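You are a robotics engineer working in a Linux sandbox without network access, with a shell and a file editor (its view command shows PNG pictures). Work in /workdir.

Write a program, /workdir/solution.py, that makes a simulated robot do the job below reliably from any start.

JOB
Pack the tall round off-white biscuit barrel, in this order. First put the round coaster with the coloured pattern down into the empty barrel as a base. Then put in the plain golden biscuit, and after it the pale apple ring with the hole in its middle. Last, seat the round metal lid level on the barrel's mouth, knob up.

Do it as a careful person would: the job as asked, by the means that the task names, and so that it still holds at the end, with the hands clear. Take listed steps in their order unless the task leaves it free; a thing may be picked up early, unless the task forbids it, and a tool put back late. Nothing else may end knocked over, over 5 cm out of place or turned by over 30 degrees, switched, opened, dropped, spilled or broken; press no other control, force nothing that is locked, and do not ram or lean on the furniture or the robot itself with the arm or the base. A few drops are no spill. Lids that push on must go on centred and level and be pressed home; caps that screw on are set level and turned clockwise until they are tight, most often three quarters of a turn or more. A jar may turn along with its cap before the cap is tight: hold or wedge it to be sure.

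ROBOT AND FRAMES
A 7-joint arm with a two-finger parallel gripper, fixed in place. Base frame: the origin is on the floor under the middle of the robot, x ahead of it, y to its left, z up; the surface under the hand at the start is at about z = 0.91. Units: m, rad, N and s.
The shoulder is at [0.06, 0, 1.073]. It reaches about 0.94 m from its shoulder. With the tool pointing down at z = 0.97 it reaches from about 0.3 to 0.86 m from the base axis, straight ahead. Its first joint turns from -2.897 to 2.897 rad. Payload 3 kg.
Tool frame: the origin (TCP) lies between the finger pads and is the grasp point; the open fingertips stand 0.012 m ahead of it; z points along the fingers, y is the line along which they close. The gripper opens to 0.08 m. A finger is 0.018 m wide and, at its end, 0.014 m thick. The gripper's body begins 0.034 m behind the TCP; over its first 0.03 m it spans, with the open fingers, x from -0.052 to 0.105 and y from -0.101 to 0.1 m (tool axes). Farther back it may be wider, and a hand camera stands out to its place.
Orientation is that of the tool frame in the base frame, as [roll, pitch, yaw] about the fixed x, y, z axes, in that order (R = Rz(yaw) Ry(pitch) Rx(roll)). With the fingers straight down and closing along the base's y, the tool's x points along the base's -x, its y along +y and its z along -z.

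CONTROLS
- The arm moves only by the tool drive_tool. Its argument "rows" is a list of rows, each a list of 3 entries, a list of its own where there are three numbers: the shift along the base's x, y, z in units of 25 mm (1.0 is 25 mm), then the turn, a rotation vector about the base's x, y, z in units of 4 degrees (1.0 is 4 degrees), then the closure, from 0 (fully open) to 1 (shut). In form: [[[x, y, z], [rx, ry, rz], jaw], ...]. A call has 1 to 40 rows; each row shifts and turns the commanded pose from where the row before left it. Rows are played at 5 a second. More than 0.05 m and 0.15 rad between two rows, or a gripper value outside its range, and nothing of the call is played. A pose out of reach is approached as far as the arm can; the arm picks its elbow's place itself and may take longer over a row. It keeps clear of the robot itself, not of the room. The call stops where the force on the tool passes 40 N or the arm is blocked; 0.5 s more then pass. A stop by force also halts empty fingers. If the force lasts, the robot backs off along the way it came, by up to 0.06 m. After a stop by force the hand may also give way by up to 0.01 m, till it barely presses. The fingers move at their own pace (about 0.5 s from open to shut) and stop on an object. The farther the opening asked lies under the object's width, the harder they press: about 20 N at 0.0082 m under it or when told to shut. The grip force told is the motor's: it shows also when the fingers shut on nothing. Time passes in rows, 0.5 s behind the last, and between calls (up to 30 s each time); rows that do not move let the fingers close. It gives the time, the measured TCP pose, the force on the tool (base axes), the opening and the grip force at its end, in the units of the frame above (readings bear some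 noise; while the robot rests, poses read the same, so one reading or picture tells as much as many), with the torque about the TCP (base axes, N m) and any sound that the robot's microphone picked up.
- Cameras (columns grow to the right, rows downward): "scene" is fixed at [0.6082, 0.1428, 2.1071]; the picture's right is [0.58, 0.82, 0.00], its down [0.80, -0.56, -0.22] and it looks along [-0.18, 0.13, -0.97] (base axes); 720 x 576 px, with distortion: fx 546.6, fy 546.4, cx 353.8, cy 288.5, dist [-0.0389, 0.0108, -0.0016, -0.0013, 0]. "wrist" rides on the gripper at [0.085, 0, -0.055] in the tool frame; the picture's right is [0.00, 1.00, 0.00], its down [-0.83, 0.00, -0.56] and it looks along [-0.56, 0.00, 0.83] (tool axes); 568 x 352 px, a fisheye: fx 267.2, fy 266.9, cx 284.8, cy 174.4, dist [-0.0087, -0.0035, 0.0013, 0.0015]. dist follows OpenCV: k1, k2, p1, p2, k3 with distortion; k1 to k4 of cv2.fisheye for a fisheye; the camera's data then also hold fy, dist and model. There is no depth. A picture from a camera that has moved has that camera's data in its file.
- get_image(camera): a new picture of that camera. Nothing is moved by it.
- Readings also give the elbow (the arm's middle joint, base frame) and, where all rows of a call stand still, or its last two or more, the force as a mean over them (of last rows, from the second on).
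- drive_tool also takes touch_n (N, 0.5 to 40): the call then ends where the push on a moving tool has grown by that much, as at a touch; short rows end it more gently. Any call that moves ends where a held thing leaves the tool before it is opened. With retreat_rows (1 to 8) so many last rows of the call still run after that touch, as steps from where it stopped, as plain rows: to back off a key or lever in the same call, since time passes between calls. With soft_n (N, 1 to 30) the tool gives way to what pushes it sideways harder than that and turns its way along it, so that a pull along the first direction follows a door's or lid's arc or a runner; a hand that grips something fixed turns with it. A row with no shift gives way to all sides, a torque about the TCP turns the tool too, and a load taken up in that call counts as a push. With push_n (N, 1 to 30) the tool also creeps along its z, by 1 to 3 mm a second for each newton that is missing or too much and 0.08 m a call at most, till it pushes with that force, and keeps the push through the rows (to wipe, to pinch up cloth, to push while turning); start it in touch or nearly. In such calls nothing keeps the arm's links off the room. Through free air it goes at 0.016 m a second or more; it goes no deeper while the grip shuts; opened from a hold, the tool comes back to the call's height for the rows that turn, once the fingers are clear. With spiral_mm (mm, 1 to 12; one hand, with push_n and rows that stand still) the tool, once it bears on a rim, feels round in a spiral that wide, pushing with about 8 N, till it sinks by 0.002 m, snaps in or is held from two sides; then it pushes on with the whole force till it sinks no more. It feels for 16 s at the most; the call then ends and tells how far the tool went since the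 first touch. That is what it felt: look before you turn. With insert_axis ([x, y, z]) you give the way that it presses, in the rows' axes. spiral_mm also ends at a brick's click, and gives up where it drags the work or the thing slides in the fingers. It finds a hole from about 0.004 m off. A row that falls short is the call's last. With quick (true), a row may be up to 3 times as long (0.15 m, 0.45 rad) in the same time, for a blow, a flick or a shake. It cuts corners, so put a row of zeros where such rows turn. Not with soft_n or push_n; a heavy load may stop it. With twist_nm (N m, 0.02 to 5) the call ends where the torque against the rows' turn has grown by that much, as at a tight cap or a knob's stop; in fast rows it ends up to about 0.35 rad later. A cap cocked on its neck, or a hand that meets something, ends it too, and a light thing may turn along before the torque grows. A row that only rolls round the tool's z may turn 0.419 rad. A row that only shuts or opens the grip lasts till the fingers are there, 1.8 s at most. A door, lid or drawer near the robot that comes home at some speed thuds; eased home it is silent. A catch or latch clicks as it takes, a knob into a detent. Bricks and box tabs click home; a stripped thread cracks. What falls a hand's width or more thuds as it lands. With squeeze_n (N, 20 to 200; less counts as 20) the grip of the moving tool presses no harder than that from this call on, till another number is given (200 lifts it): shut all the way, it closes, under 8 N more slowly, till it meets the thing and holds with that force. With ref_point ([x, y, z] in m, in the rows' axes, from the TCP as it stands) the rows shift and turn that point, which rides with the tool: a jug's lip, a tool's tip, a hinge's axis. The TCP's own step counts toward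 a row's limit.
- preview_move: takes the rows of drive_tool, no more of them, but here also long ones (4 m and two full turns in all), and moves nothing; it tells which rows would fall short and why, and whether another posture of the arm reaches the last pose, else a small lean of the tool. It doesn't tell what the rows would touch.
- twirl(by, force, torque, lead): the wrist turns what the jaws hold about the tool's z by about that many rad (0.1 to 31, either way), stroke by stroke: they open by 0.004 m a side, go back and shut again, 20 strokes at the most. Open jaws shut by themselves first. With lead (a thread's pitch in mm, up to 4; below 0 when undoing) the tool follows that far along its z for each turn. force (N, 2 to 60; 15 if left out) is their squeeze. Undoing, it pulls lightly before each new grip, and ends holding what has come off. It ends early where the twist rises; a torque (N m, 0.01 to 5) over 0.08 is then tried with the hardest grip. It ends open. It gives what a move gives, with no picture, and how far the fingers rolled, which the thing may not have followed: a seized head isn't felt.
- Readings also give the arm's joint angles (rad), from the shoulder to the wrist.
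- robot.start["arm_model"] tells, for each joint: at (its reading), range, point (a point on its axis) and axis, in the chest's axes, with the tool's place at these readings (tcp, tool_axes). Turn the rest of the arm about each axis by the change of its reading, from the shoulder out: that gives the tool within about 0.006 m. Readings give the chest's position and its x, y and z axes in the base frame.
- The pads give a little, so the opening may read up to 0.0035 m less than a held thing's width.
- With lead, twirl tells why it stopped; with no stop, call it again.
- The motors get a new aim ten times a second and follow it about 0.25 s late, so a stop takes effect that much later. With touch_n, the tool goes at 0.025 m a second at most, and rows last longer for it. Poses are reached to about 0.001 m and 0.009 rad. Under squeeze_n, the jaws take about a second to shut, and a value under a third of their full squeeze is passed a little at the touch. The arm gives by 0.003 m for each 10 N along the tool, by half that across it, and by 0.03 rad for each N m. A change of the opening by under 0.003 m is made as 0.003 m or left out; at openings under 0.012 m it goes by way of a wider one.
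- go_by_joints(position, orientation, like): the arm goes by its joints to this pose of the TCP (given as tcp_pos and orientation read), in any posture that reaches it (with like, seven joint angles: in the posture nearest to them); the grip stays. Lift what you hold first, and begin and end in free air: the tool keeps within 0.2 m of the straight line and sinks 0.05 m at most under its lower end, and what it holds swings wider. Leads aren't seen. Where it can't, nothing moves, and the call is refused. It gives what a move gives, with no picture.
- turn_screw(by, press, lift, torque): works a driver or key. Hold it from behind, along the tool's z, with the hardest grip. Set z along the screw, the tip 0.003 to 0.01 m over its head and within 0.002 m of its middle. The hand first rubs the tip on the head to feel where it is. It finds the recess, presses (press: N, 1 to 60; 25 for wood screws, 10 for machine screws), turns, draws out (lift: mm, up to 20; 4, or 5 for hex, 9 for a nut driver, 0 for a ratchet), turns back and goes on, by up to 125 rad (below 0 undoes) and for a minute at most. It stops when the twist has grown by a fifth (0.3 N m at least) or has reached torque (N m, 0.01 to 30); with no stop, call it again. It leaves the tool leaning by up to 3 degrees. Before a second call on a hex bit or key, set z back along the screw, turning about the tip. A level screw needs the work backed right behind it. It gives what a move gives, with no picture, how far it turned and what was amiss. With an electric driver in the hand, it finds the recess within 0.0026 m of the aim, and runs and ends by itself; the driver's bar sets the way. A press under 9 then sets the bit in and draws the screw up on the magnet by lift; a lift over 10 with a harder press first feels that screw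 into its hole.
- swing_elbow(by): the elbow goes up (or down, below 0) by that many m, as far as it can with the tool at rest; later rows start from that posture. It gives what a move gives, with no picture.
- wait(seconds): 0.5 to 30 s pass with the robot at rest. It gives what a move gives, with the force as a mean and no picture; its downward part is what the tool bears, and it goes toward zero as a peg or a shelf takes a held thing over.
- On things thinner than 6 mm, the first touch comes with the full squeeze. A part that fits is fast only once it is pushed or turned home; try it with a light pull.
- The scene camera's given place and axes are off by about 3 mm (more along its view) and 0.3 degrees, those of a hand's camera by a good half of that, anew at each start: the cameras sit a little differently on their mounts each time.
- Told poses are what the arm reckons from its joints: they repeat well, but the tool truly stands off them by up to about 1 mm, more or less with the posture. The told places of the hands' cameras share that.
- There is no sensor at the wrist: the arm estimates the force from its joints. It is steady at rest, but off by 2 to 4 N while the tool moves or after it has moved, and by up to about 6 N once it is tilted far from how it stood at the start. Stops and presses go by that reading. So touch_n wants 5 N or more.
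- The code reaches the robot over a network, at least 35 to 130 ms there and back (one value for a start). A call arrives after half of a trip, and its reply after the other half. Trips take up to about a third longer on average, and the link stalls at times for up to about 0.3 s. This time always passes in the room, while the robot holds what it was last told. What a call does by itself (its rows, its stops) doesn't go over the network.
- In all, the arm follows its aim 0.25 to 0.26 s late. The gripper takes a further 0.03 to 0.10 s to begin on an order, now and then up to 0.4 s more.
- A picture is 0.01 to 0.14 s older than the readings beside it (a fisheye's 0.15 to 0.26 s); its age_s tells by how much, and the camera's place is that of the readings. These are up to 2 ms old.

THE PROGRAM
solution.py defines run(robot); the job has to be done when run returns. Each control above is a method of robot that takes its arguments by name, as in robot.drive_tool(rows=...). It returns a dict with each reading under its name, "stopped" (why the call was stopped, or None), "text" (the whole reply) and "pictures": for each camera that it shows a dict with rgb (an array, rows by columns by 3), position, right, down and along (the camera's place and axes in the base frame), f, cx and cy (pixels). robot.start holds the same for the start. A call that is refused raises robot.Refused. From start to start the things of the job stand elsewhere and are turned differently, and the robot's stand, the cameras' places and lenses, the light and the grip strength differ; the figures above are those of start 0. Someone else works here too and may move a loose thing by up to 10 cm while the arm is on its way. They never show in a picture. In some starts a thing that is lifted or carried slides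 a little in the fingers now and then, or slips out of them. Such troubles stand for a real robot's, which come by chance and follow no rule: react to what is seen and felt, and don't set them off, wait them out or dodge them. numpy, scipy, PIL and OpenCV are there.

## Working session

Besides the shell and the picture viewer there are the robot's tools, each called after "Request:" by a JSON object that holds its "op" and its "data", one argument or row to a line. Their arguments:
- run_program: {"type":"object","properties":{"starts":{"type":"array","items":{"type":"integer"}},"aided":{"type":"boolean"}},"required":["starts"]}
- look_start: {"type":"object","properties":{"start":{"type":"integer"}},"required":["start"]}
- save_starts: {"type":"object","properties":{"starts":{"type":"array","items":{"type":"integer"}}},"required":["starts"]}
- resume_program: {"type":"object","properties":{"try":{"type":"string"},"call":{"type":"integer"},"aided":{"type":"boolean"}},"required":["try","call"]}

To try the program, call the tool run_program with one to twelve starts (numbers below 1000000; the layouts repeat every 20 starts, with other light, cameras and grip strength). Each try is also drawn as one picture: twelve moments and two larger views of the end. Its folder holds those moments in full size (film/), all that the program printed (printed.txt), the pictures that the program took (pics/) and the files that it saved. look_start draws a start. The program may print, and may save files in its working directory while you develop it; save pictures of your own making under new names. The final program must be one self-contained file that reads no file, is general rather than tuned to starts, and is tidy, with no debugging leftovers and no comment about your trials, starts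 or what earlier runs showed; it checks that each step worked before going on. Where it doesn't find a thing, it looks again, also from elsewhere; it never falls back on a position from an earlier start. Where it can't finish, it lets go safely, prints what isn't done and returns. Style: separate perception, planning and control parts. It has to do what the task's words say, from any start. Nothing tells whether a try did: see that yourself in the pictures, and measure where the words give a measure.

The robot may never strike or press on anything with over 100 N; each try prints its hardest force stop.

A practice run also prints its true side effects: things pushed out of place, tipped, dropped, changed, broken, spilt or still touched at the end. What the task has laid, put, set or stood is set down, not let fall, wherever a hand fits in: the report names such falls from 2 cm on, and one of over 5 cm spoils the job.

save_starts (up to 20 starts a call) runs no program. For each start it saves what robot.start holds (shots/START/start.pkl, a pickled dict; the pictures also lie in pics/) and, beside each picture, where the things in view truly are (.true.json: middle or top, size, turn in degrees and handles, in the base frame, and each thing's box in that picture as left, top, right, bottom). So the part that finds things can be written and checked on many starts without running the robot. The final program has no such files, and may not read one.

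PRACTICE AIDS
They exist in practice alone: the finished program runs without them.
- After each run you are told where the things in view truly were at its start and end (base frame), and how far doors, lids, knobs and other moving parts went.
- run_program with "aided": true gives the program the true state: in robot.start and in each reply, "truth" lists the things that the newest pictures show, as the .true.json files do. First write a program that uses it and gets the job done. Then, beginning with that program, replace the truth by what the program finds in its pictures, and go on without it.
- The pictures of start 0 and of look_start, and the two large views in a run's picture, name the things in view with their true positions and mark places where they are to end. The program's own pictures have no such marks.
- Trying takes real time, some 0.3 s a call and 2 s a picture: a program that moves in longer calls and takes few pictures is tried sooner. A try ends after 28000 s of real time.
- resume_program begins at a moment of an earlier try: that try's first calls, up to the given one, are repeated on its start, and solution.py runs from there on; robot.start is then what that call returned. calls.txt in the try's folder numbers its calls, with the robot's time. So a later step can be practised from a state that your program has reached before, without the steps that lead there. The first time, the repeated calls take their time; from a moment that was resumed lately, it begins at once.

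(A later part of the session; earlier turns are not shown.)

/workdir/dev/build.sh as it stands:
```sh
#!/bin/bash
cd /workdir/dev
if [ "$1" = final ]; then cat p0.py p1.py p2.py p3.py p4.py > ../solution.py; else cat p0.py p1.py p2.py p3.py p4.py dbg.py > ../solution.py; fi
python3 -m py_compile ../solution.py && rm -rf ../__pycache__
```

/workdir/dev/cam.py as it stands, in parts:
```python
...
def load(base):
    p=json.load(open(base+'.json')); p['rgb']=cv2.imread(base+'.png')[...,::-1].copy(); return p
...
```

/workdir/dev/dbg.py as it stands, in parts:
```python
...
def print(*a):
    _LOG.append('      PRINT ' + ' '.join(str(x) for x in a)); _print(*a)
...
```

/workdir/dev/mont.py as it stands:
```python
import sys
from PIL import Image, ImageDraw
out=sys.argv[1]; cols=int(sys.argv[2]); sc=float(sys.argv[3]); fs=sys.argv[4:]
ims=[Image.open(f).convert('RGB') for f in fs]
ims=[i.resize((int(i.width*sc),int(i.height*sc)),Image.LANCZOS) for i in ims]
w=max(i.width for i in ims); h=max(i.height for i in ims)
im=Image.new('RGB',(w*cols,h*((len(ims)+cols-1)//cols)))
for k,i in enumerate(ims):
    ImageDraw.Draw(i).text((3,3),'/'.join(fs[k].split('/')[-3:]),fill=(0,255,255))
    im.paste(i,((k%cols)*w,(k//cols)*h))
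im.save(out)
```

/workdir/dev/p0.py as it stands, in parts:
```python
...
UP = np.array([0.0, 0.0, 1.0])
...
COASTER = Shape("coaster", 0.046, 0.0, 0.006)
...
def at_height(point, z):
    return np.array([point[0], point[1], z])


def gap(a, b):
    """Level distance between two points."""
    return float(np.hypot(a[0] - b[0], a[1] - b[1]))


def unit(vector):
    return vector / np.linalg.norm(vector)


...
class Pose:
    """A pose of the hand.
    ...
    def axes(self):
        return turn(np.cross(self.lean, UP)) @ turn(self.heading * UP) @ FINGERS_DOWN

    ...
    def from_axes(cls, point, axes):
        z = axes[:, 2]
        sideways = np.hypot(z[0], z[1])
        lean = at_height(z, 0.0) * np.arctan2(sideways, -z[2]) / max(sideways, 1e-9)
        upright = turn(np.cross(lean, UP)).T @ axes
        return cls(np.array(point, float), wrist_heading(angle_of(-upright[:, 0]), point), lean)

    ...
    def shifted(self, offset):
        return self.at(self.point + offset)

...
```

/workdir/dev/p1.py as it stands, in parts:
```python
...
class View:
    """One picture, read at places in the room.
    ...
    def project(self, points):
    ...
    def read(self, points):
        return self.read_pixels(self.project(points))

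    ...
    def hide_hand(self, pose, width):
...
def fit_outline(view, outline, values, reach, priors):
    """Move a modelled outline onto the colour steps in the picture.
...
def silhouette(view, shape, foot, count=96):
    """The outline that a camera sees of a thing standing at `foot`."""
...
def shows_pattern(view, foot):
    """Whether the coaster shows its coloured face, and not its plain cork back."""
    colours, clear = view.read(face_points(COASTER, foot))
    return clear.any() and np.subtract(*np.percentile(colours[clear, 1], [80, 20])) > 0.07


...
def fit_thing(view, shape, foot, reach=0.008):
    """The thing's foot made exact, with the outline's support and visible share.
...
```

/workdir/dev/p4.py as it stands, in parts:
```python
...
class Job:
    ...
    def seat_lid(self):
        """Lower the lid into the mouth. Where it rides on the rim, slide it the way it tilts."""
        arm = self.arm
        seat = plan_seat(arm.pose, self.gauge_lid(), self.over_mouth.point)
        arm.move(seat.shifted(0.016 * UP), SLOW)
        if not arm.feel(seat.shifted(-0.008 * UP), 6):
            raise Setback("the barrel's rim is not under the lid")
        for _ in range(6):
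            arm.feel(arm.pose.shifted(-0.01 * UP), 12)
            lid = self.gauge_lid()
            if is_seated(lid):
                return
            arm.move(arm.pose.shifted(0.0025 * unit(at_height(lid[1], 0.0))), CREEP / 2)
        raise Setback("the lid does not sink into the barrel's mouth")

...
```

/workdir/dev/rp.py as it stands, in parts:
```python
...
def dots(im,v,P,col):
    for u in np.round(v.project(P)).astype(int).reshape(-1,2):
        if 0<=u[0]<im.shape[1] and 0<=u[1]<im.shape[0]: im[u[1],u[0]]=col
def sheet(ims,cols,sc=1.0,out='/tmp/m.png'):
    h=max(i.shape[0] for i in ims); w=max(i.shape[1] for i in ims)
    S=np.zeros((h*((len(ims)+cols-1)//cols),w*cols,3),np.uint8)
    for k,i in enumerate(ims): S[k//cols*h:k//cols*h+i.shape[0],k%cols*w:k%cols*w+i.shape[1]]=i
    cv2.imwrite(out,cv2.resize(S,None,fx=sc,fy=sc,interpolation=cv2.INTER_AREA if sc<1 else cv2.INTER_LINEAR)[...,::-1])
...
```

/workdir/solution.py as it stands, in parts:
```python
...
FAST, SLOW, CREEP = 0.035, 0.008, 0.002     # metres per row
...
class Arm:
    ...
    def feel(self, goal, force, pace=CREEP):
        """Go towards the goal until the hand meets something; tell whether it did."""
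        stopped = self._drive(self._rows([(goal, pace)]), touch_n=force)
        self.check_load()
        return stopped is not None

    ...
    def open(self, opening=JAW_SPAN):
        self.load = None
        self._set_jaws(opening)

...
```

```bash
cd /workdir; python3 - <<'P'
f='dev/p4.py'; s=open(f).read()
a="            arm.feel(arm.pose.shifted(-0.01 * UP), 12)\n"
assert s.count(a)==1
open(f,'w').write(s.replace(a,"            arm.feel(arm.pose.shifted(-0.01 * UP), 12, CREEP / 2)\n"))
P
bash dev/build.sh final; cp solution.py dev/final_v2.py; diff dev/final_v1.py solution.py
cat > dev/chk.py <<'P'
# montage of the three pictures into the barrel per run (camera ~over the barrel, heading sideways)
import sys,glob,json,re,numpy as np,cv2
from PIL import Image,ImageDraw
exec(open('/workdir/dev/p0.py').read()); exec(open('/workdir/dev/p1.py').read())
runs=sorted(glob.glob('/workdir/runs/'+sys.argv[1])); B=json.loads(sys.argv[2]) if len(sys.argv)>2 else {}
tiles=[]
for r in runs:
    ps=[]
    for f in sorted(glob.glob(r+'/pics/*_wrist.json')):
        d=json.load(open(f)); d['rgb']=np.array(Image.open(f[:-5]+'.png').convert('RGB')); ps.append((f,d))
    # barrel = under the lid at the last wrist picture
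    last=ps[-1][1]; v=View(last); cam=v.position
    right=v.axes[0]; al=at_height(v.axes[2],0); b=cam+0.085*unit(al)
    sel=[]
    for f,d in ps:
        p=np.array(d['position'])
        if gap(p,b)<0.07 and 1.15<p[2]<1.23: sel.append((f,d))
    row=[]
    for f,d in sel[-3:]:
        v=View(d); s=np.linspace(-.09,.09,130); x,y=np.meshgrid(s,-s)
        px=v.project(at_height(b,.925)+np.dstack([x,y,0*x])).astype(np.float32)
        im=cv2.remap(d['rgb'],px,None,cv2.INTER_LINEAR); im=np.clip(im*(170/np.percentile(im,95)),0,255).astype(np.uint8)
        row.append(im)
    while len(row)<3: row.insert(0,np.zeros((130,130,3),np.uint8))
    t=Image.fromarray(np.hstack(row+[np.zeros((130,6,3),np.uint8)])); ImageDraw.Draw(t).text((2,2),r.split('_start')[-1]+' n=%d'%len(sel),fill=(0,255,255)); tiles.append(np.array(t))
while len(tiles)%3: tiles.append(0*tiles[0])
Image.fromarray(np.vstack([np.hstack(tiles[i:i+3]) for i in range(0,len(tiles),3)])).save('/workdir/dev/chk.png')
P
python3 dev/chk.py '041*'
```

```text
1397c1397
<             arm.feel(arm.pose.shifted(-0.01 * UP), 12)
---
>             arm.feel(arm.pose.shifted(-0.01 * UP), 12, CREEP / 2)
```

View /workdir/dev/chk.png

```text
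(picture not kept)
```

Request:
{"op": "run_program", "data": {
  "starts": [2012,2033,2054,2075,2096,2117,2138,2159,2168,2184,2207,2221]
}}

```text
start 2012: the program ran to its end; ended at 169 s after 97 calls; force stops 0; side effects: none; picture: runs/047_start2012/film.png
truly, at the start (base frame, m): coaster middle [0.247, 0.596, 0.913], turned 61.0 degrees; biscuit barrel middle [0.41, 0.485, 1.0], turned -121.0 degrees; biscuit middle [0.169, 0.684, 0.914], turned 24.0 degrees; apple ring middle [0.622, 0.43, 0.914], turned -115.0 degrees; biscuit barrel lid middle [0.667, 0.242, 0.934], turned 6.0 degrees
truly, at the end (base frame, m): coaster middle [0.247, 0.596, 0.913], turned 61.0 degrees; biscuit barrel middle [0.41, 0.485, 1.0], turned -121.0 degrees; biscuit middle [0.169, 0.684, 0.914], turned 24.0 degrees; apple ring middle [0.622, 0.43, 0.914], turned -115.0 degrees; biscuit barrel lid middle [0.667, 0.242, 0.934], turned 6.0 degrees; bowl middle [0.113, 0.82, 0.958], turned 45.0 degrees
truly, parts that move: kettle lid turns from 0 (shut) to 82 (open) degrees: -0 at the start, -0 to -0 on the way, -0 at the end; corner cupboard door turns from 0 (shut) to 82 (open) degrees: 0 at the start, 0 to 0 on the way, 0 at the end
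Setback: the coaster is no longer where it was.
Setback: the coaster is no longer where it was.
Setback: the coaster is no longer where it was.
Setback: the coaster is no longer where it was.
Setback: the coaster is no longer where it was.
Setback: the coaster is no longer where it was.
Setback: the coaster is no longer where it was.
Setback: the coaster is no longer where it was.
Not done: put the coaster into the barrel; put in the biscuit; put in the apple ring; seat the lid.

start 2033: the program ran to its end; ended at 214 s after 134 calls; force stops 0; side effects: none; picture: runs/047_start2033/film.png
truly, at the start (base frame, m): coaster middle [0.595, 0.228, 0.913], turned 10.0 degrees; biscuit barrel middle [0.716, 0.048, 1.0], turned -135.0 degrees; biscuit middle [0.579, 0.374, 0.914], turned -4.0 degrees; apple ring middle [0.734, -0.139, 0.914], turned 106.0 degrees; biscuit barrel lid middle [0.681, -0.294, 0.934], turned -170.0 degrees
truly, at the end (base frame, m): biscuit barrel middle [0.766, 0.133, 1.0], turned -135.0 degrees; biscuit barrel lid middle [0.766, 0.133, 1.106], turned -137.0 degrees
truly, parts that move: kettle lid turns from 0 (shut) to 82 (open) degrees: -0 at the start, -0 to -0 on the way, -0 at the end; kettle switch turns from 0 (shut) to 14 (open) degrees: 0 at the start, 0 to 0 on the way, 0 at the end; corner cupboard door turns from 0 (shut) to 82 (open) degrees: 0 at the start, 0 to 0 on the way, 0 at the end; toaster lever slides from 0 (shut) to 70 (open) mm: -0 at the start, -0 to -0 on the way, -0 at the end; top alcove drawer slides from 0 (shut) to 400 (open) mm: 0 at the start, 0 to 0 on the way, 0 at the end; middle alcove drawer slides from 0 (shut) to 400 (open) mm: 0 at the start, 0 to 0 on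 the way, 0 at the end
The barrel is packed and closed.

start 2054: the program ran to its end; ended at 219 s after 132 calls; force stops 0; side effects: none; picture: runs/047_start2054/film.png
truly, at the start (base frame, m): coaster middle [0.593, 0.195, 0.913], turned 28.0 degrees; biscuit barrel middle [0.745, -0.029, 1.0], turned -117.0 degrees; biscuit middle [0.591, 0.027, 0.914], turned 165.0 degrees; apple ring middle [0.604, -0.226, 0.914], turned -12.0 degrees; biscuit barrel lid middle [0.659, -0.532, 0.934], turned 47.0 degrees
truly, at the end (base frame, m): biscuit barrel middle [0.745, -0.029, 1.0], turned -117.0 degrees; biscuit barrel lid middle [0.744, -0.03, 1.106], turned 94.0 degrees
truly, parts that move: kettle lid turns from 0 (shut) to 82 (open) degrees: -0 at the start, -0 to -0 on the way, -0 at the end; kettle switch turns from 0 (shut) to 14 (open) degrees: 0 at the start, 0 to 0 on the way, 0 at the end; corner cupboard door turns from 0 (shut) to 82 (open) degrees: 0 at the start, 0 to 0 on the way, 0 at the end; top alcove drawer slides from 0 (shut) to 400 (open) mm: 0 at the start, 0 to 0 on the way, 0 at the end; toaster lever slides from 0 (shut) to 70 (open) mm: -0 at the start, -0 to -0 on the way, -0 at the end; middle alcove drawer slides from 0 (shut) to 400 (open) mm: 0 at the start, 0 to 0 on the way, 0 at the end
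The barrel is packed and closed.

start 2075: the program ran to its end; ended at 234 s after 143 calls; force stops 0; side effects: none; picture: runs/047_start2075/film.png
truly, at the start (base frame, m): coaster middle [0.291, 0.654, 0.913], turned -133.0 degrees; biscuit barrel middle [0.465, 0.498, 1.0], turned 135.0 degrees; biscuit middle [0.184, 0.707, 0.914], turned 161.0 degrees; apple ring middle [0.58, 0.355, 0.914], turned 33.0 degrees; biscuit barrel lid middle [0.673, 0.221, 0.934], turned 152.0 degrees
truly, at the end (base frame, m): biscuit barrel middle [0.466, 0.498, 1.0], turned 135.0 degrees; biscuit barrel lid middle [0.465, 0.497, 1.106], turned -179.0 degrees
truly, parts that move: kettle lid turns from 0 (shut) to 82 (open) degrees: -0 at the start, -0 to -0 on the way, -0 at the end; corner cupboard door turns from 0 (shut) to 82 (open) degrees: 0 at the start, 0 to 0 on the way, 0 at the end; kettle switch turns from 0 (shut) to 14 (open) degrees: 0 at the start, 0 to 0 on the way, 0 at the end; top alcove drawer slides from 0 (shut) to 400 (open) mm: 0 at the start, 0 to 0 on the way, 0 at the end
Setback: the coaster is no longer where it was.
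The barrel is packed and closed.

start 2096: the program ran to its end; ended at 227 s after 135 calls; force stops 0; side effects: none; picture: runs/047_start2096/film.png
truly, at the start (base frame, m): coaster middle [0.262, 0.54, 0.913], turned -131.0 degrees; biscuit barrel middle [0.476, 0.452, 1.0], turned 74.0 degrees; biscuit middle [0.247, 0.698, 0.914], turned -159.0 degrees; apple ring middle [0.528, 0.274, 0.914], turned -3.0 degrees; biscuit barrel lid middle [0.735, 0.198, 0.934], turned 106.0 degrees
truly, at the end (base frame, m): biscuit barrel middle [0.475, 0.453, 1.0], turned 74.0 degrees; biscuit barrel lid middle [0.475, 0.452, 1.106], turned 138.0 degrees
truly, parts that move: kettle lid turns from 0 (shut) to 82 (open) degrees: -0 at the start, -0 to -0 on the way, -0 at the end; corner cupboard door turns from 0 (shut) to 82 (open) degrees: 0 at the start, 0 to 0 on the way, 0 at the end; top alcove drawer slides from 0 (shut) to 400 (open) mm: 0 at the start, 0 to 0 on the way, 0 at the end; kettle switch turns from 0 (shut) to 14 (open) degrees: 0 at the start, 0 to 0 on the way, 0 at the end; middle alcove drawer slides from 0 (shut) to 400 (open) mm: 0 at the start, 0 to 0 on the way, 0 at the end; toaster lever slides from 0 (shut) to 70 (open) mm: -0 at the start, -0 to -0 on the way, -0 at the end
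The barrel is packed and closed.

start 2117: the program ran to its end; ended at 288 s after 186 calls; force stops 0; side effects: none; picture: runs/047_start2117/film.png
truly, at the start (base frame, m): coaster middle [0.331, 0.679, 0.913], turned -125.0 degrees; biscuit barrel middle [0.45, 0.555, 1.0], turned -115.0 degrees; biscuit middle [0.244, 0.75, 0.914], turned -66.0 degrees; apple ring middle [0.596, 0.371, 0.914], turned -57.0 degrees; biscuit barrel lid middle [0.715, 0.288, 0.934], turned -38.0 degrees
truly, at the end (base frame, m): biscuit barrel middle [0.451, 0.555, 1.0], turned -114.0 degrees; biscuit barrel lid middle [0.451, 0.555, 1.106], turned 1.0 degrees
truly, parts that move: kettle lid turns from 0 (shut) to 82 (open) degrees: -0 at the start, -0 to -0 on the way, -0 at the end; corner cupboard door turns from 0 (shut) to 82 (open) degrees: 0 at the start, 0 to 0 on the way, 0 at the end; kettle switch turns from 0 (shut) to 14 (open) degrees: 0 at the start, 0 to 0 on the way, 0 at the end; top alcove drawer slides from 0 (shut) to 400 (open) mm: 0 at the start, 0 to 0 on the way, 0 at the end; toaster lever slides from 0 (shut) to 70 (open) mm: -0 at the start, -0 to -0 on the way, -0 at the end; middle alcove drawer slides from 0 (shut) to 400 (open) mm: 0 at the start, 0 to 0 on the way, 0 at the end
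Setback: the biscuit slipped out of the fingers.
Setback: the apple ring slipped out of the fingers.
The barrel is packed and closed.

start 2138: the program ran to its end; ended at 462 s after 288 calls; force stops 0; side effects: none; picture: runs/047_start2138/film.png
truly, at the start (base frame, m): coaster middle [0.218, 0.561, 0.913], turned -145.0 degrees; biscuit barrel middle [0.402, 0.511, 1.0], turned -117.0 degrees; biscuit middle [0.169, 0.66, 0.914], turned -38.0 degrees; apple ring middle [0.557, 0.432, 0.914], turned -166.0 degrees; biscuit barrel lid middle [0.651, 0.181, 0.934], turned 44.0 degrees
truly, at the end (base frame, m): biscuit barrel middle [0.403, 0.511, 1.0], turned -117.0 degrees; biscuit barrel lid middle [0.403, 0.512, 1.106], turned 80.0 degrees
truly, parts that move: kettle lid turns from 0 (shut) to 82 (open) degrees: -0 at the start, -0 to -0 on the way, -0 at the end; corner cupboard door turns from 0 (shut) to 82 (open) degrees: 0 at the start, 0 to 0 on the way, 0 at the end; kettle switch turns from 0 (shut) to 14 (open) degrees: 0 at the start, 0 to 0 on the way, 0 at the end; top alcove drawer slides from 0 (shut) to 400 (open) mm: 0 at the start, 0 to 0 on the way, 0 at the end; middle alcove drawer slides from 0 (shut) to 400 (open) mm: 0 at the start, 0 to 0 on the way, 0 at the end; toaster lever slides from 0 (shut) to 70 (open) mm: -0 at the start, -0 to -0 on the way, -0 at the end
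Setback: the biscuit is no longer where it was.
Setback: the lid slipped out of the fingers.
Setback: the lid slipped out of the fingers.
Setback: the lid slipped out of the fingers.
Setback: the lid slipped out of the fingers.
Setback: the lid slipped out of the fingers.
The barrel is packed and closed.

start 2159: the program ran to its end; ended at 229 s after 135 calls; force stops 0; side effects: none; picture: runs/047_start2159/film.png
truly, at the start (base frame, m): coaster middle [0.321, 0.532, 0.913], turned -134.0 degrees; biscuit barrel middle [0.447, 0.402, 1.0], turned -23.0 degrees; biscuit middle [0.287, 0.653, 0.914], turned 133.0 degrees; apple ring middle [0.577, 0.23, 0.914], turned -125.0 degrees; biscuit barrel lid middle [0.744, 0.136, 0.934], turned 156.0 degrees
truly, at the end (base frame, m): biscuit barrel middle [0.447, 0.401, 1.0], turned -23.0 degrees; biscuit barrel lid middle [0.446, 0.401, 1.106], turned -173.0 degrees
truly, parts that move: corner cupboard door turns from 0 (shut) to 82 (open) degrees: 0 at the start, 0 to 0 on the way, 0 at the end; top alcove drawer slides from 0 (shut) to 400 (open) mm: 0 at the start, 0 to 0 on the way, 0 at the end; kettle lid turns from 0 (shut) to 82 (open) degrees: -0 at the start, -0 to -0 on the way, -0 at the end; toaster lever slides from 0 (shut) to 70 (open) mm: -0 at the start, -0 to -0 on the way, -0 at the end; middle alcove drawer slides from 0 (shut) to 400 (open) mm: 0 at the start, 0 to 0 on the way, 0 at the end
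The barrel is packed and closed.

start 2168: the program ran to its end; ended at 236 s after 139 calls; force stops 0; side effects: none; picture: runs/047_start2168/film.png
truly, at the start (base frame, m): coaster middle [0.371, 0.45, 0.913], turned 111.0 degrees; biscuit barrel middle [0.498, 0.58, 1.0], turned 148.0 degrees; biscuit middle [0.292, 0.542, 0.914], turned -107.0 degrees; apple ring middle [0.534, 0.363, 0.914], turned 69.0 degrees; biscuit barrel lid middle [0.718, 0.192, 0.934], turned -50.0 degrees
truly, at the end (base frame, m): biscuit barrel middle [0.498, 0.58, 1.0], turned 148.0 degrees; biscuit barrel lid middle [0.498, 0.579, 1.106], turned -16.0 degrees
truly, parts that move: kettle lid turns from 0 (shut) to 82 (open) degrees: -0 at the start, -0 to -0 on the way, -0 at the end; kettle switch turns from 0 (shut) to 14 (open) degrees: 0 at the start, 0 to 0 on the way, 0 at the end; top alcove drawer slides from 0 (shut) to 400 (open) mm: 0 at the start, 0 to 0 on the way, 0 at the end; toaster lever slides from 0 (shut) to 70 (open) mm: -0 at the start, -0 to -0 on the way, -0 at the end; middle alcove drawer slides from 0 (shut) to 400 (open) mm: 0 at the start, 0 to 0 on the way, 0 at the end
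Setback: the coaster is no longer where it was.
The barrel is packed and closed.

start 2184: the program ran to its end; ended at 245 s after 139 calls; force stops 0; side effects: none; picture: runs/047_start2184/film.png
truly, at the start (base frame, m): coaster middle [0.542, 0.135, 0.913], turned -40.0 degrees; biscuit barrel middle [0.657, -0.095, 1.0], turned 12.0 degrees; biscuit middle [0.611, 0.267, 0.914], turned 136.0 degrees; apple ring middle [0.699, -0.231, 0.914], turned 88.0 degrees; biscuit barrel lid middle [0.55, -0.51, 0.934], turned 97.0 degrees
truly, at the end (base frame, m): biscuit barrel middle [0.657, -0.095, 1.0], turned 12.0 degrees; biscuit barrel lid middle [0.657, -0.096, 1.106], turned 128.0 degrees
truly, parts that move: kettle lid turns from 0 (shut) to 82 (open) degrees: -0 at the start, -0 to -0 on the way, -0 at the end; corner cupboard door turns from 0 (shut) to 82 (open) degrees: 0 at the start, 0 to 0 on the way, 0 at the end; kettle switch turns from 0 (shut) to 14 (open) degrees: 0 at the start, 0 to 0 on the way, 0 at the end; top alcove drawer slides from 0 (shut) to 400 (open) mm: 0 at the start, 0 to 0 on the way, 0 at the end; toaster lever slides from 0 (shut) to 70 (open) mm: -0 at the start, -0 to -0 on the way, -0 at the end; middle alcove drawer slides from 0 (shut) to 400 (open) mm: 0 at the start, 0 to 0 on the way, 0 at the end
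Setback: the biscuit is no longer where it was.
The barrel is packed and closed.

start 2207: the program ran to its end; ended at 222 s after 134 calls; force stops 0; side effects: none; picture: runs/047_start2207/film.png
truly, at the start (base frame, m): coaster middle [0.359, 0.521, 0.913], turned -144.0 degrees; biscuit barrel middle [0.616, 0.373, 1.0], turned -42.0 degrees; biscuit middle [0.286, 0.592, 0.914], turned -49.0 degrees; apple ring middle [0.441, 0.437, 0.914], turned -35.0 degrees; biscuit barrel lid middle [0.9, 0.095, 0.934], turned 104.0 degrees
truly, at the end (base frame, m): biscuit barrel middle [0.669, 0.425, 1.0], turned -42.0 degrees; biscuit barrel lid middle [0.67, 0.424, 1.106], turned 151.0 degrees
truly, parts that move: kettle lid turns from 0 (shut) to 82 (open) degrees: -0 at the start, -0 to -0 on the way, -0 at the end; top alcove drawer slides from 0 (shut) to 400 (open) mm: 0 at the start, 0 to 0 on the way, 0 at the end; kettle switch turns from 0 (shut) to 14 (open) degrees: 0 at the start, 0 to 0 on the way, 0 at the end; corner cupboard door turns from 0 (shut) to 82 (open) degrees: 0 at the start, 0 to 0 on the way, 0 at the end; toaster lever slides from 0 (shut) to 70 (open) mm: -0 at the start, -0 to -0 on the way, -0 at the end
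The barrel is packed and closed.

start 2221: the program ran to its end; ended at 301 s after 204 calls; force stops 1, the hardest at 40 N; side effects: none; picture: runs/047_start2221/film.png
truly, at the start (base frame, m): coaster middle [0.601, 0.208, 0.913], turned 140.0 degrees; biscuit barrel middle [0.686, 0.016, 1.0], turned 7.0 degrees; biscuit middle [0.519, 0.358, 0.914], turned 14.0 degrees; apple ring middle [0.526, -0.29, 0.914], turned -136.0 degrees; biscuit barrel lid middle [0.618, -0.466, 0.934], turned -41.0 degrees
truly, at the end (base frame, m): coaster middle [0.664, 0.018, 0.917], turned 176.0 degrees; biscuit barrel middle [0.686, 0.016, 1.0], turned 7.0 degrees; biscuit middle [0.691, 0.037, 0.924], turned -28.0 degrees; apple ring middle [0.531, -0.304, 0.943], turned -119.0 degrees; biscuit barrel lid middle [0.618, -0.466, 0.934], turned -41.0 degrees
truly, parts that move: kettle lid turns from 0 (shut) to 82 (open) degrees: -0 at the start, -0 to -0 on the way, -0 at the end; kettle switch turns from 0 (shut) to 14 (open) degrees: 0 at the start, 0 to 0 on the way, 0 at the end; corner cupboard door turns from 0 (shut) to 82 (open) degrees: 0 at the start, 0 to 0 on the way, 0 at the end; top alcove drawer slides from 0 (shut) to 400 (open) mm: 0 at the start, 0 to 0 on the way, 0 at the end; toaster lever slides from 0 (shut) to 70 (open) mm: -0 at the start, -0 to -0 on the way, -0 at the end; middle alcove drawer slides from 0 (shut) to 400 (open) mm: 0 at the start, 0 to 0 on the way, 0 at the end
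Setback: the biscuit slipped out of the fingers.
Setback: the apple ring slipped out of the fingers.
Setback: the apple ring is not to be seen on the counter.
Setback: the apple ring is not to be seen on the counter.
Setback: the apple ring is not to be seen on the counter.
Setback: the apple ring is not to be seen on the counter.
Setback: the apple ring is not to be seen on the counter.
Setback: the apple ring is not to be seen on the counter.
Setback: the arm was stopped on its way.
Not done: put in the apple ring; seat the lid.
```

```bash
cd /workdir; md5sum solution.py dev/final_v2.py; ls runs/047_start2012/pics | grep png | head -12 | tr '\n' ' '; echo; cat dev/rp.py; for r in 2012 2221 2138; do echo $r; awk '{printf "%s:%s%s ", $1,$2,($4=="get_image"?"P":"")} END {print ""}' runs/047_start$r/calls.txt | fold -w 230; done
```

```text
e7001eaf33e210d8db0a3c2b9892025b  solution.py
e7001eaf33e210d8db0a3c2b9892025b  dev/final_v2.py
000_scene.png 000_wrist.png 001_scene.png 004_wrist.png 006_wrist.png 009_wrist.png 017_wrist.png 020_wrist.png 025_wrist.png 032_wrist.png 037_wrist.png 043_wrist.png 
import sys,time,pickle,glob,os
exec(''.join(open(f'/workdir/dev/p{k}.py').read() for k in range(5)))
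from cam import load
np.set_printoptions(precision=3,suppress=True,linewidth=200)
N={BARREL:'biscuit barrel',LID:'biscuit barrel lid',COASTER:'coaster',BISCUIT:'biscuit',RING:'apple ring'}
E=pickle.load(open('/workdir/dev/edges.pkl','rb'))
class Shot:
    def __init__(s,run,m):
        s.run=run; s.m=m; s.who=m['who']; s.n=m['n']; s.truth=m['truth']; s.tag='%s#%d'%(os.path.basename(run),s.n)
        s.edge=Edge(*E[int(run.split('start')[1].split('_')[0])%20])
        s.pose=Pose.from_axes(m['pos'],Rotation.from_euler('xyz',m['ori']).as_matrix())
    def view(s):
        p=load(s.m['file']); s.rgb=p['rgb']; v=View(p)
        if s.m['cam']=='wrist': v.hide_hand(s.pose,s.m['width'])
        return v
    def foot(s,sh):
        t=s.truth.get(N[sh])
        return None if t is None else at_height(t['centre'],t['foot_top_z'][0])
    def places(s):
        return {sh:s.foot(sh) for sh in THINGS if s.foot(sh) is not None and s.foot(sh)[2]<0.912}
def shots(pat,who=''):
    for r in sorted(glob.glob('/workdir/runs/'+pat)):
        if os.path.exists(r+'/meta.pkl'):
            fs=sorted((f[:-4] for f in glob.glob(r+'/pics/*.png') if '/000_' not in f),key=lambda f:int(os.path.basename(f).split('_')[0]))
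            for m,f in zip(pickle.load(open(r+'/meta.pkl','rb')),fs):
                m['file']=f
                if who in m['who']: yield Shot(r,m)
def dots(im,v,P,col):
    for u in np.round(v.project(P)).astype(int).reshape(-1,2):
        if 0<=u[0]<im.shape[1] and 0<=u[1]<im.shape[0]: im[u[1],u[0]]=col
def sheet(ims,cols,sc=1.0,out='/tmp/m.png'):
    h=max(i.shape[0] for i in ims); w=max(i.shape[1] for i in ims)
    S=np.zeros((h*((len(ims)+cols-1)//cols),w*cols,3),np.uint8)
    for k,i in enumerate(ims): S[k//cols*h:k//cols*h+i.shape[0],k%cols*w:k%cols*w+i.shape[1]]=i
    cv2.imwrite(out,cv2.resize(S,None,fx=sc,fy=sc,interpolation=cv2.INTER_AREA if sc<1 else cv2.INTER_LINEAR)[...,::-1])
def label(im,t): cv2.putText(im,t,(3,12),0,0.45,(0,255,255),1); return im
2012
1:0.1P 2:5.5 3:5.6P 4:6.4 5:6.4P 6:7.6 7:9.0 8:9.0P 9:12.3 10:13.8 11:14.6 12:15.5 13:22.4 14:22.5P 15:23.5 16:26.5 17:26.5P 18:28.3 19:29.7 20:31.8 21:31.9P 22:35.0 23:35.8 24:36.5 25:43.5 26:43.5P 27:45.1 28:46.5 29:48.9 30:48.9
P 31:52.2 32:52.9 33:53.8 34:60.8 35:60.8P 36:61.8 37:64.4 38:64.5P 39:66.3 40:67.7 41:70.0 42:70.0P 43:73.4 44:74.2 45:74.9 46:81.9 47:82.0P 48:83.0 49:86.0 50:86.0P 51:88.0 52:89.3 53:91.8 54:91.8P 55:95.0 56:95.8 57:96.5 58:103
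.5 59:103.6P 60:105.2 61:106.5 62:108.9 63:108.9P 64:112.1 65:112.9 66:113.6 67:120.6 68:120.8P 69:121.8 70:124.5 71:124.5P 72:126.4 73:127.7 74:130.1 75:130.1P 76:133.4 77:134.2 78:134.9 79:141.9 80:141.9P 81:143.5 82:145.0 83:14
7.3 84:147.4P 85:150.6 86:151.4 87:152.1 88:159.1 89:159.1P 90:160.1 91:163.3 92:163.3P 93:165.1 94:166.1 95:166.8 96:167.7 97:169.2 
2221
1:0.0P 2:4.8 3:4.8P 4:5.6 5:5.6P 6:6.8 7:8.3 8:8.4P 9:12.3 10:13.8 11:14.6 12:15.3 13:22.2 14:22.3P 15:23.4 16:26.4 17:26.4P 18:29.8 19:31.0 20:32.5 21:33.9 22:36.8 23:36.8P 24:39.0 25:40.4 26:43.5 27:45.2 28:48.1 29:50.7 30:52.4 
31:53.7 32:56.0 33:59.6 34:61.5 35:61.6P 36:62.3 37:67.5 38:67.5P 39:68.9 40:70.0 41:70.8 42:72.0 43:72.1P 44:73.2 45:76.9 46:76.9P 47:79.2 48:80.5 49:81.2 50:82.0 51:88.9 52:89.0P 53:89.9 54:94.3 55:94.3P 56:95.1 57:96.8 58:98.2 
59:99.5 60:101.2 61:104.3 62:105.4 63:106.7 64:108.1 65:110.2 66:110.3P 67:111.1 68:111.2P 69:113.8 70:113.8P 71:114.7 72:114.7P 73:119.2 74:119.3P 75:120.1 76:120.1P 77:123.6 78:123.6P 79:124.8 80:128.3 81:128.4P 82:130.4 83:131.
1 84:131.8 85:138.8 86:138.8P 87:139.8 88:144.1 89:144.2P 90:144.9 91:146.2 92:147.4 93:148.7 94:150.8 95:152.0 96:153.3 97:154.7 98:157.0 99:157.0P 100:157.9 101:157.9P 102:160.7 103:160.8P 104:161.6 105:161.6P 106:166.1 107:166.
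2P 108:167.1 109:167.1P 110:170.7 111:170.7P 112:172.1 113:175.8 114:175.8P 115:176.7 116:176.7P 117:179.4 118:179.4P 119:180.3 120:180.4P 121:184.8 122:184.9P 123:185.7 124:185.8P 125:189.3 126:189.4P 127:191.0 128:194.5 129:194.
5P 130:195.4 131:195.4P 132:198.9 133:198.9P 134:199.8 135:199.8P 136:205.0 137:205.1P 138:205.9 139:205.9P 140:210.2 141:210.2P 142:212.5 143:216.1 144:216.1P 145:218.8 146:218.8P 147:221.3 148:221.4P 149:225.4 150:225.4P 151:226
.6 152:229.9 153:229.9P 154:233.3 155:233.4P 156:234.2 157:234.3P 158:239.5 159:239.5P 160:240.4 161:240.4P 162:243.9 163:243.9P 164:245.3 165:248.9 166:248.9P 167:249.8 168:249.8P 169:252.8 170:252.9P 171:253.7 172:253.8P 173:258
.2 174:258.3P 175:259.1 176:259.2P 177:262.7 178:262.7P 179:264.1 180:267.8 181:267.8P 182:271.2 183:271.3P 184:274.4 185:274.4P 186:278.4 187:278.5P 188:279.5 189:282.0 190:282.1P 191:284.9 192:285.0P 193:285.9 194:285.9P 195:290
.4 196:290.4P 197:291.3 198:291.3P 199:294.8 200:294.8P 201:296.6 202:297.9 203:298.6 204:301.3 
2138
1:0.1P 2:5.5 3:5.6P 4:6.4 5:6.5P 6:7.6 7:9.2 8:9.3P 9:12.0 10:13.6 11:14.3 12:15.1 13:22.1 14:22.1P 15:23.1 16:26.0 17:26.0P 18:28.3 19:29.4 20:31.0 21:32.4 22:33.9 23:34.0P 24:36.2 25:37.6 26:40.9 27:42.4 28:45.4 29:47.9 30:49.7 
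31:51.0 32:53.2 33:56.9 34:58.7 35:58.7P 36:59.5 37:64.8 38:64.8P 39:66.2 40:67.3 41:68.1 42:69.3 43:69.3P 44:70.5 45:73.9 46:74.0P 47:76.7 48:78.2 49:79.0 50:79.9 51:86.8 52:86.9P 53:88.5 54:89.9 55:92.1 56:92.2P 57:95.6 58:96.4 
59:97.1 60:104.1 61:104.1P 62:105.1 63:109.5 64:109.6P 65:110.5 66:112.6 67:113.7 68:115.1 69:117.0 70:119.5 71:119.6P 72:120.4 73:120.4P 74:121.4 75:124.0 76:124.0P 77:125.4 78:126.8 79:127.5 80:131.3 81:131.4P 82:132.2 83:132.2P
 84:133.4 85:136.8 86:136.8P 87:141.3 88:142.6 89:143.4 90:144.3 91:151.1 92:151.2P 93:152.1 94:156.5 95:156.6P 96:157.3 97:158.7 98:160.1 99:161.4 100:163.2 101:167.2 102:167.2P 103:168.0 104:168.1P 105:168.9 106:171.6 107:171.7P
 108:172.9 109:174.2 110:175.0 111:178.6 112:178.7P 113:179.8 114:183.4 115:183.4P 116:187.4 117:187.4P 118:188.6 119:191.6 120:191.7P 121:193.5 122:194.9 123:195.6 124:196.6 125:201.8 126:201.8P 127:202.8 128:210.2 129:210.2P 130
:211.0 131:213.0 132:213.0P 133:214.6 134:216.3 135:217.8 136:219.8 137:221.0 138:223.9 139:224.0P 140:225.4 141:227.5 142:227.5P 143:230.4 144:230.5P 145:235.2 146:235.3P 147:237.2 148:240.2 149:240.2P 150:241.9 151:242.7 152:243
.5 153:248.7 154:248.7P 155:249.7 156:256.9 157:257.0P 158:257.8 159:259.7 160:259.8P 161:261.4 162:262.8 163:264.4 164:265.9 165:267.3 166:270.4 167:270.4P 168:271.8 169:273.7 170:273.8P 171:276.7 172:276.8P 173:280.8 174:280.9P 
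175:282.1 176:285.2 177:285.3P 178:287.0 179:287.8 180:288.5 181:293.7 182:293.8P 183:294.8 184:302.1 185:302.2P 186:303.0 187:304.9 188:305.0P 189:306.7 190:308.5 191:310.1 192:311.8 193:313.0 194:316.1 195:316.2P 196:317.5 197:3
19.6 198:319.7P 199:322.6 200:322.6P 201:326.6 202:326.7P 203:327.9 204:331.0 205:331.1P 206:332.8 207:333.6 208:334.3 209:339.7 210:339.8P 211:340.7 212:347.9 213:347.9P 214:348.7 215:350.6 216:350.7P 217:352.3 218:354.1 219:355.
1 220:356.7 221:358.2 222:359.4 223:361.8 224:361.8P 225:363.3 226:365.4 227:365.4P 228:368.1 229:368.2P 230:372.5 231:372.6P 232:374.5 233:377.4 234:377.4P 235:379.0 236:379.9 237:380.7 238:385.9 239:385.9P 240:386.9 241:394.2 24
2:394.3P 243:395.1 244:397.1 245:397.1P 246:398.9 247:400.5 248:402.0 249:403.4 250:404.8 251:407.3 252:407.4P 253:408.7 254:410.8 255:410.9P 256:413.7 257:413.8P 258:417.3 259:417.4P 260:418.6 261:421.3 262:421.4P 263:423.0 264:4
23.8 265:424.6 266:430.0 267:430.0P 268:431.0 269:438.2 270:438.3P 271:439.1 272:441.0 273:441.1P 274:442.7 275:444.6 276:447.3 277:447.4P 278:448.8 279:451.6 280:454.0 281:454.1P 282:455.9 283:457.4 284:457.5P 285:458.4 286:459.2
 287:459.9 288:461.9 
```

View /workdir/runs/047_start2221/film.png

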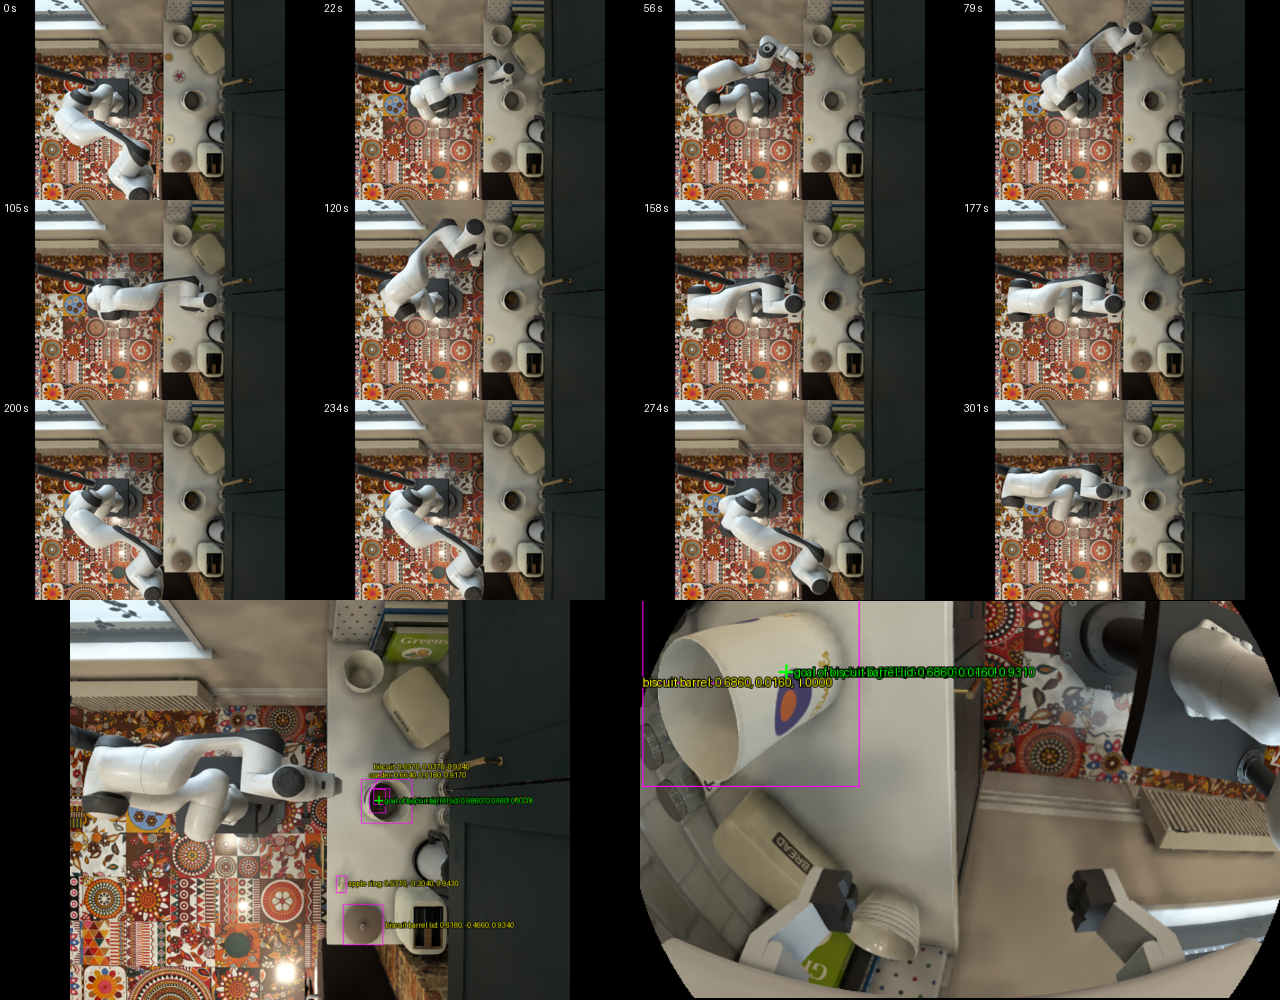

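```bash
cd /workdir; ls runs/047_start2221/pics | grep png | sed 's/.png//' | tr '\n' ' '; echo; ls runs/047_start2012/pics | grep png | sed 's/.png//' | tr '\n' ' '; P=runs/047_start2012/pics; python3 dev/mont.py /tmp/a.png 2 1.0 $P/017_wrist.png $P/020_wrist.png $P/025_wrist.png $P/032_wrist.png
```

```text
000_scene 000_wrist 001_scene 003_wrist 006_wrist 009_wrist 017_wrist 020_wrist 028_wrist 044_wrist 048_wrist 053_wrist 057_wrist 065_wrist 069_wrist 082_wrist 085_scene 087_wrist 089_scene 091_wrist 093_scene 095_wrist 099_wrist 105_wrist 108_wrist 120_wrist 122_scene 124_wrist 126_scene 128_wrist 130_scene 132_wrist 135_wrist 138_scene 140_wrist 142_scene 144_wrist 146_scene 148_wrist 151_wrist 153_scene 155_wrist 157_scene 159_wrist 161_scene 163_wrist 166_wrist 169_wrist 171_wrist 173_wrist 176_scene 178_wrist 180_scene 182_wrist 184_scene 186_wrist 189_wrist 191_scene 193_wrist 195_scene 197_wrist 199_scene 201_wrist 204_wrist 206_wrist 209_wrist 211_wrist 214_scene 216_wrist 218_scene 220_wrist 222_scene 224_wrist 
000_scene 000_wrist 001_scene 004_wrist 006_wrist 009_wrist 017_wrist 020_wrist 025_wrist 032_wrist 037_wrist 043_wrist 046_wrist 051_wrist 058_wrist 061_wrist 066_wrist 073_wrist 077_wrist 084_wrist 087_wrist 092_wrist 098_wrist 103_wrist 109_wrist 113_wrist 
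```

View /tmp/a.png

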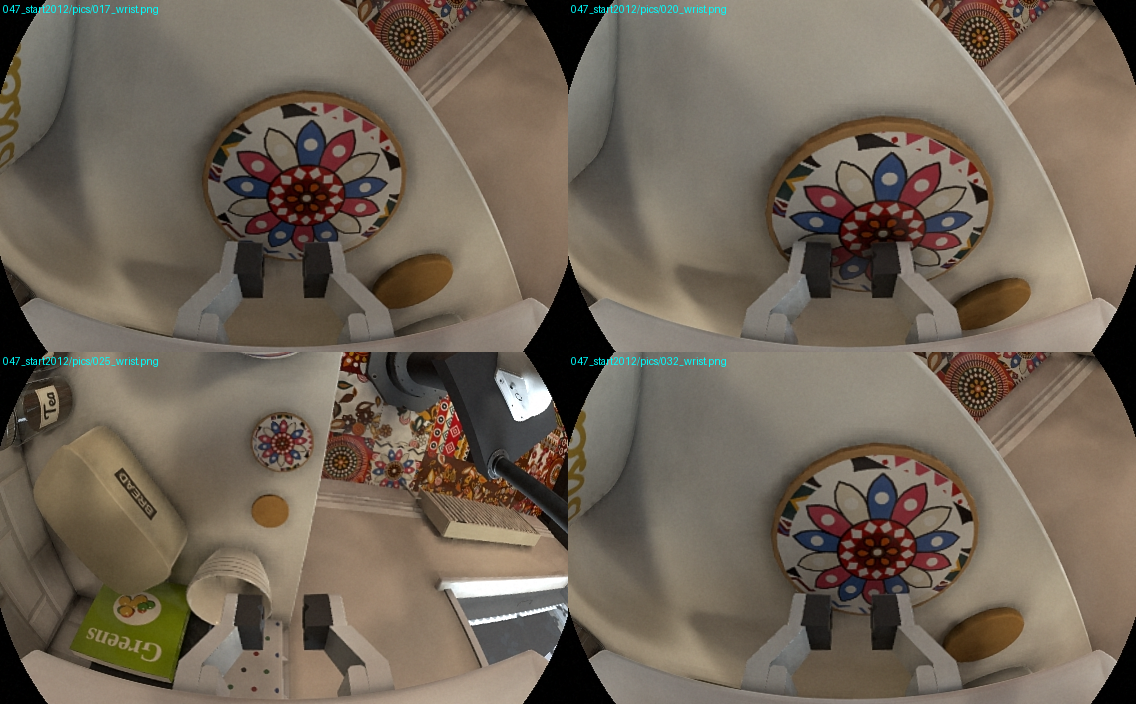

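```bash
cd /workdir/dev; cat >> rp.py <<'P'
def bare(f,width=0.08):
    """view and pose of a picture of an unaided run"""
    p=load(f); v=View(p)
    if not v.fisheye: return v,None,p['rgb']
    C=np.array([[0,1,0],[-0.83,0,-0.56],[-0.56,0,0.83]]); C/=np.linalg.norm(C,axis=1,keepdims=True)
    R=v.axes.T@C; pose=Pose.from_axes(v.position-R@[0.085,0,-0.055],R); v.hide_hand(pose,width)
    return v,pose,p['rgb']
P
cat > t41.py <<'P'
exec(open('/workdir/dev/rp.py').read())
ims=[]
for n in ('017','020','032','043','046','058','061','073'):
    v,pose,rgb=bare('/workdir/runs/047_start2012/pics/%s_wrist'%n,0.016)
    f=np.array([0.247,0.596,0.91])
    foot,sup,seen=fit_thing(v,COASTER,f); 
    pts,sp=silhouette(v,COASTER,foot)
    fit,s2,_=fit_outline(v,lambda x:(x+pts,sp),foot,0.003,[.05,.05,.002])
    print(n,pose.point,shows_pattern(v,f),foot*1000,round(sup,2),round(seen,2),(fit-foot)*1000)
    im=rgb.copy(); im[v.clear==0]//=2; dots(im,v,fit+pts,(0,255,0)); ims.append(im[60:310,160:460])
sheet(ims[:4],2,2.0)
P
python3 t41.py
```

```text
017 [0.257 0.609 0.947] True [247.5 594.5 910. ] 0.86 0.8 [ 1.807  1.074 -2.039]
020 [0.259 0.606 0.928] True [247.5 593.5 910. ] 0.65 0.74 [-0.132  1.056  0.069]
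032 [0.258 0.609 0.945] True [247.5 594.  910. ] 0.66 0.78 [-0.333  0.405  0.61 ]
043 [0.258 0.608 0.945] True [247.5 594.  910. ] 0.77 0.8 [-1.608  1.364 -1.963]
046 [0.259 0.605 0.929] True [247.5 593.5 910. ] 0.65 0.74 [-0.404  1.078  0.246]
058 [0.258 0.609 0.947] True [247.5 594.5 910. ] 0.99 0.8 [-0.119  3.606 -4.901]
061 [0.258 0.605 0.929] True [247.5 593.5 910. ] 0.59 0.74 [-0.428  0.857  0.363]
073 [0.257 0.609 0.945] True [248.  594.5 910. ] 0.84 0.79 [ 1.276  1.713 -2.801]
```

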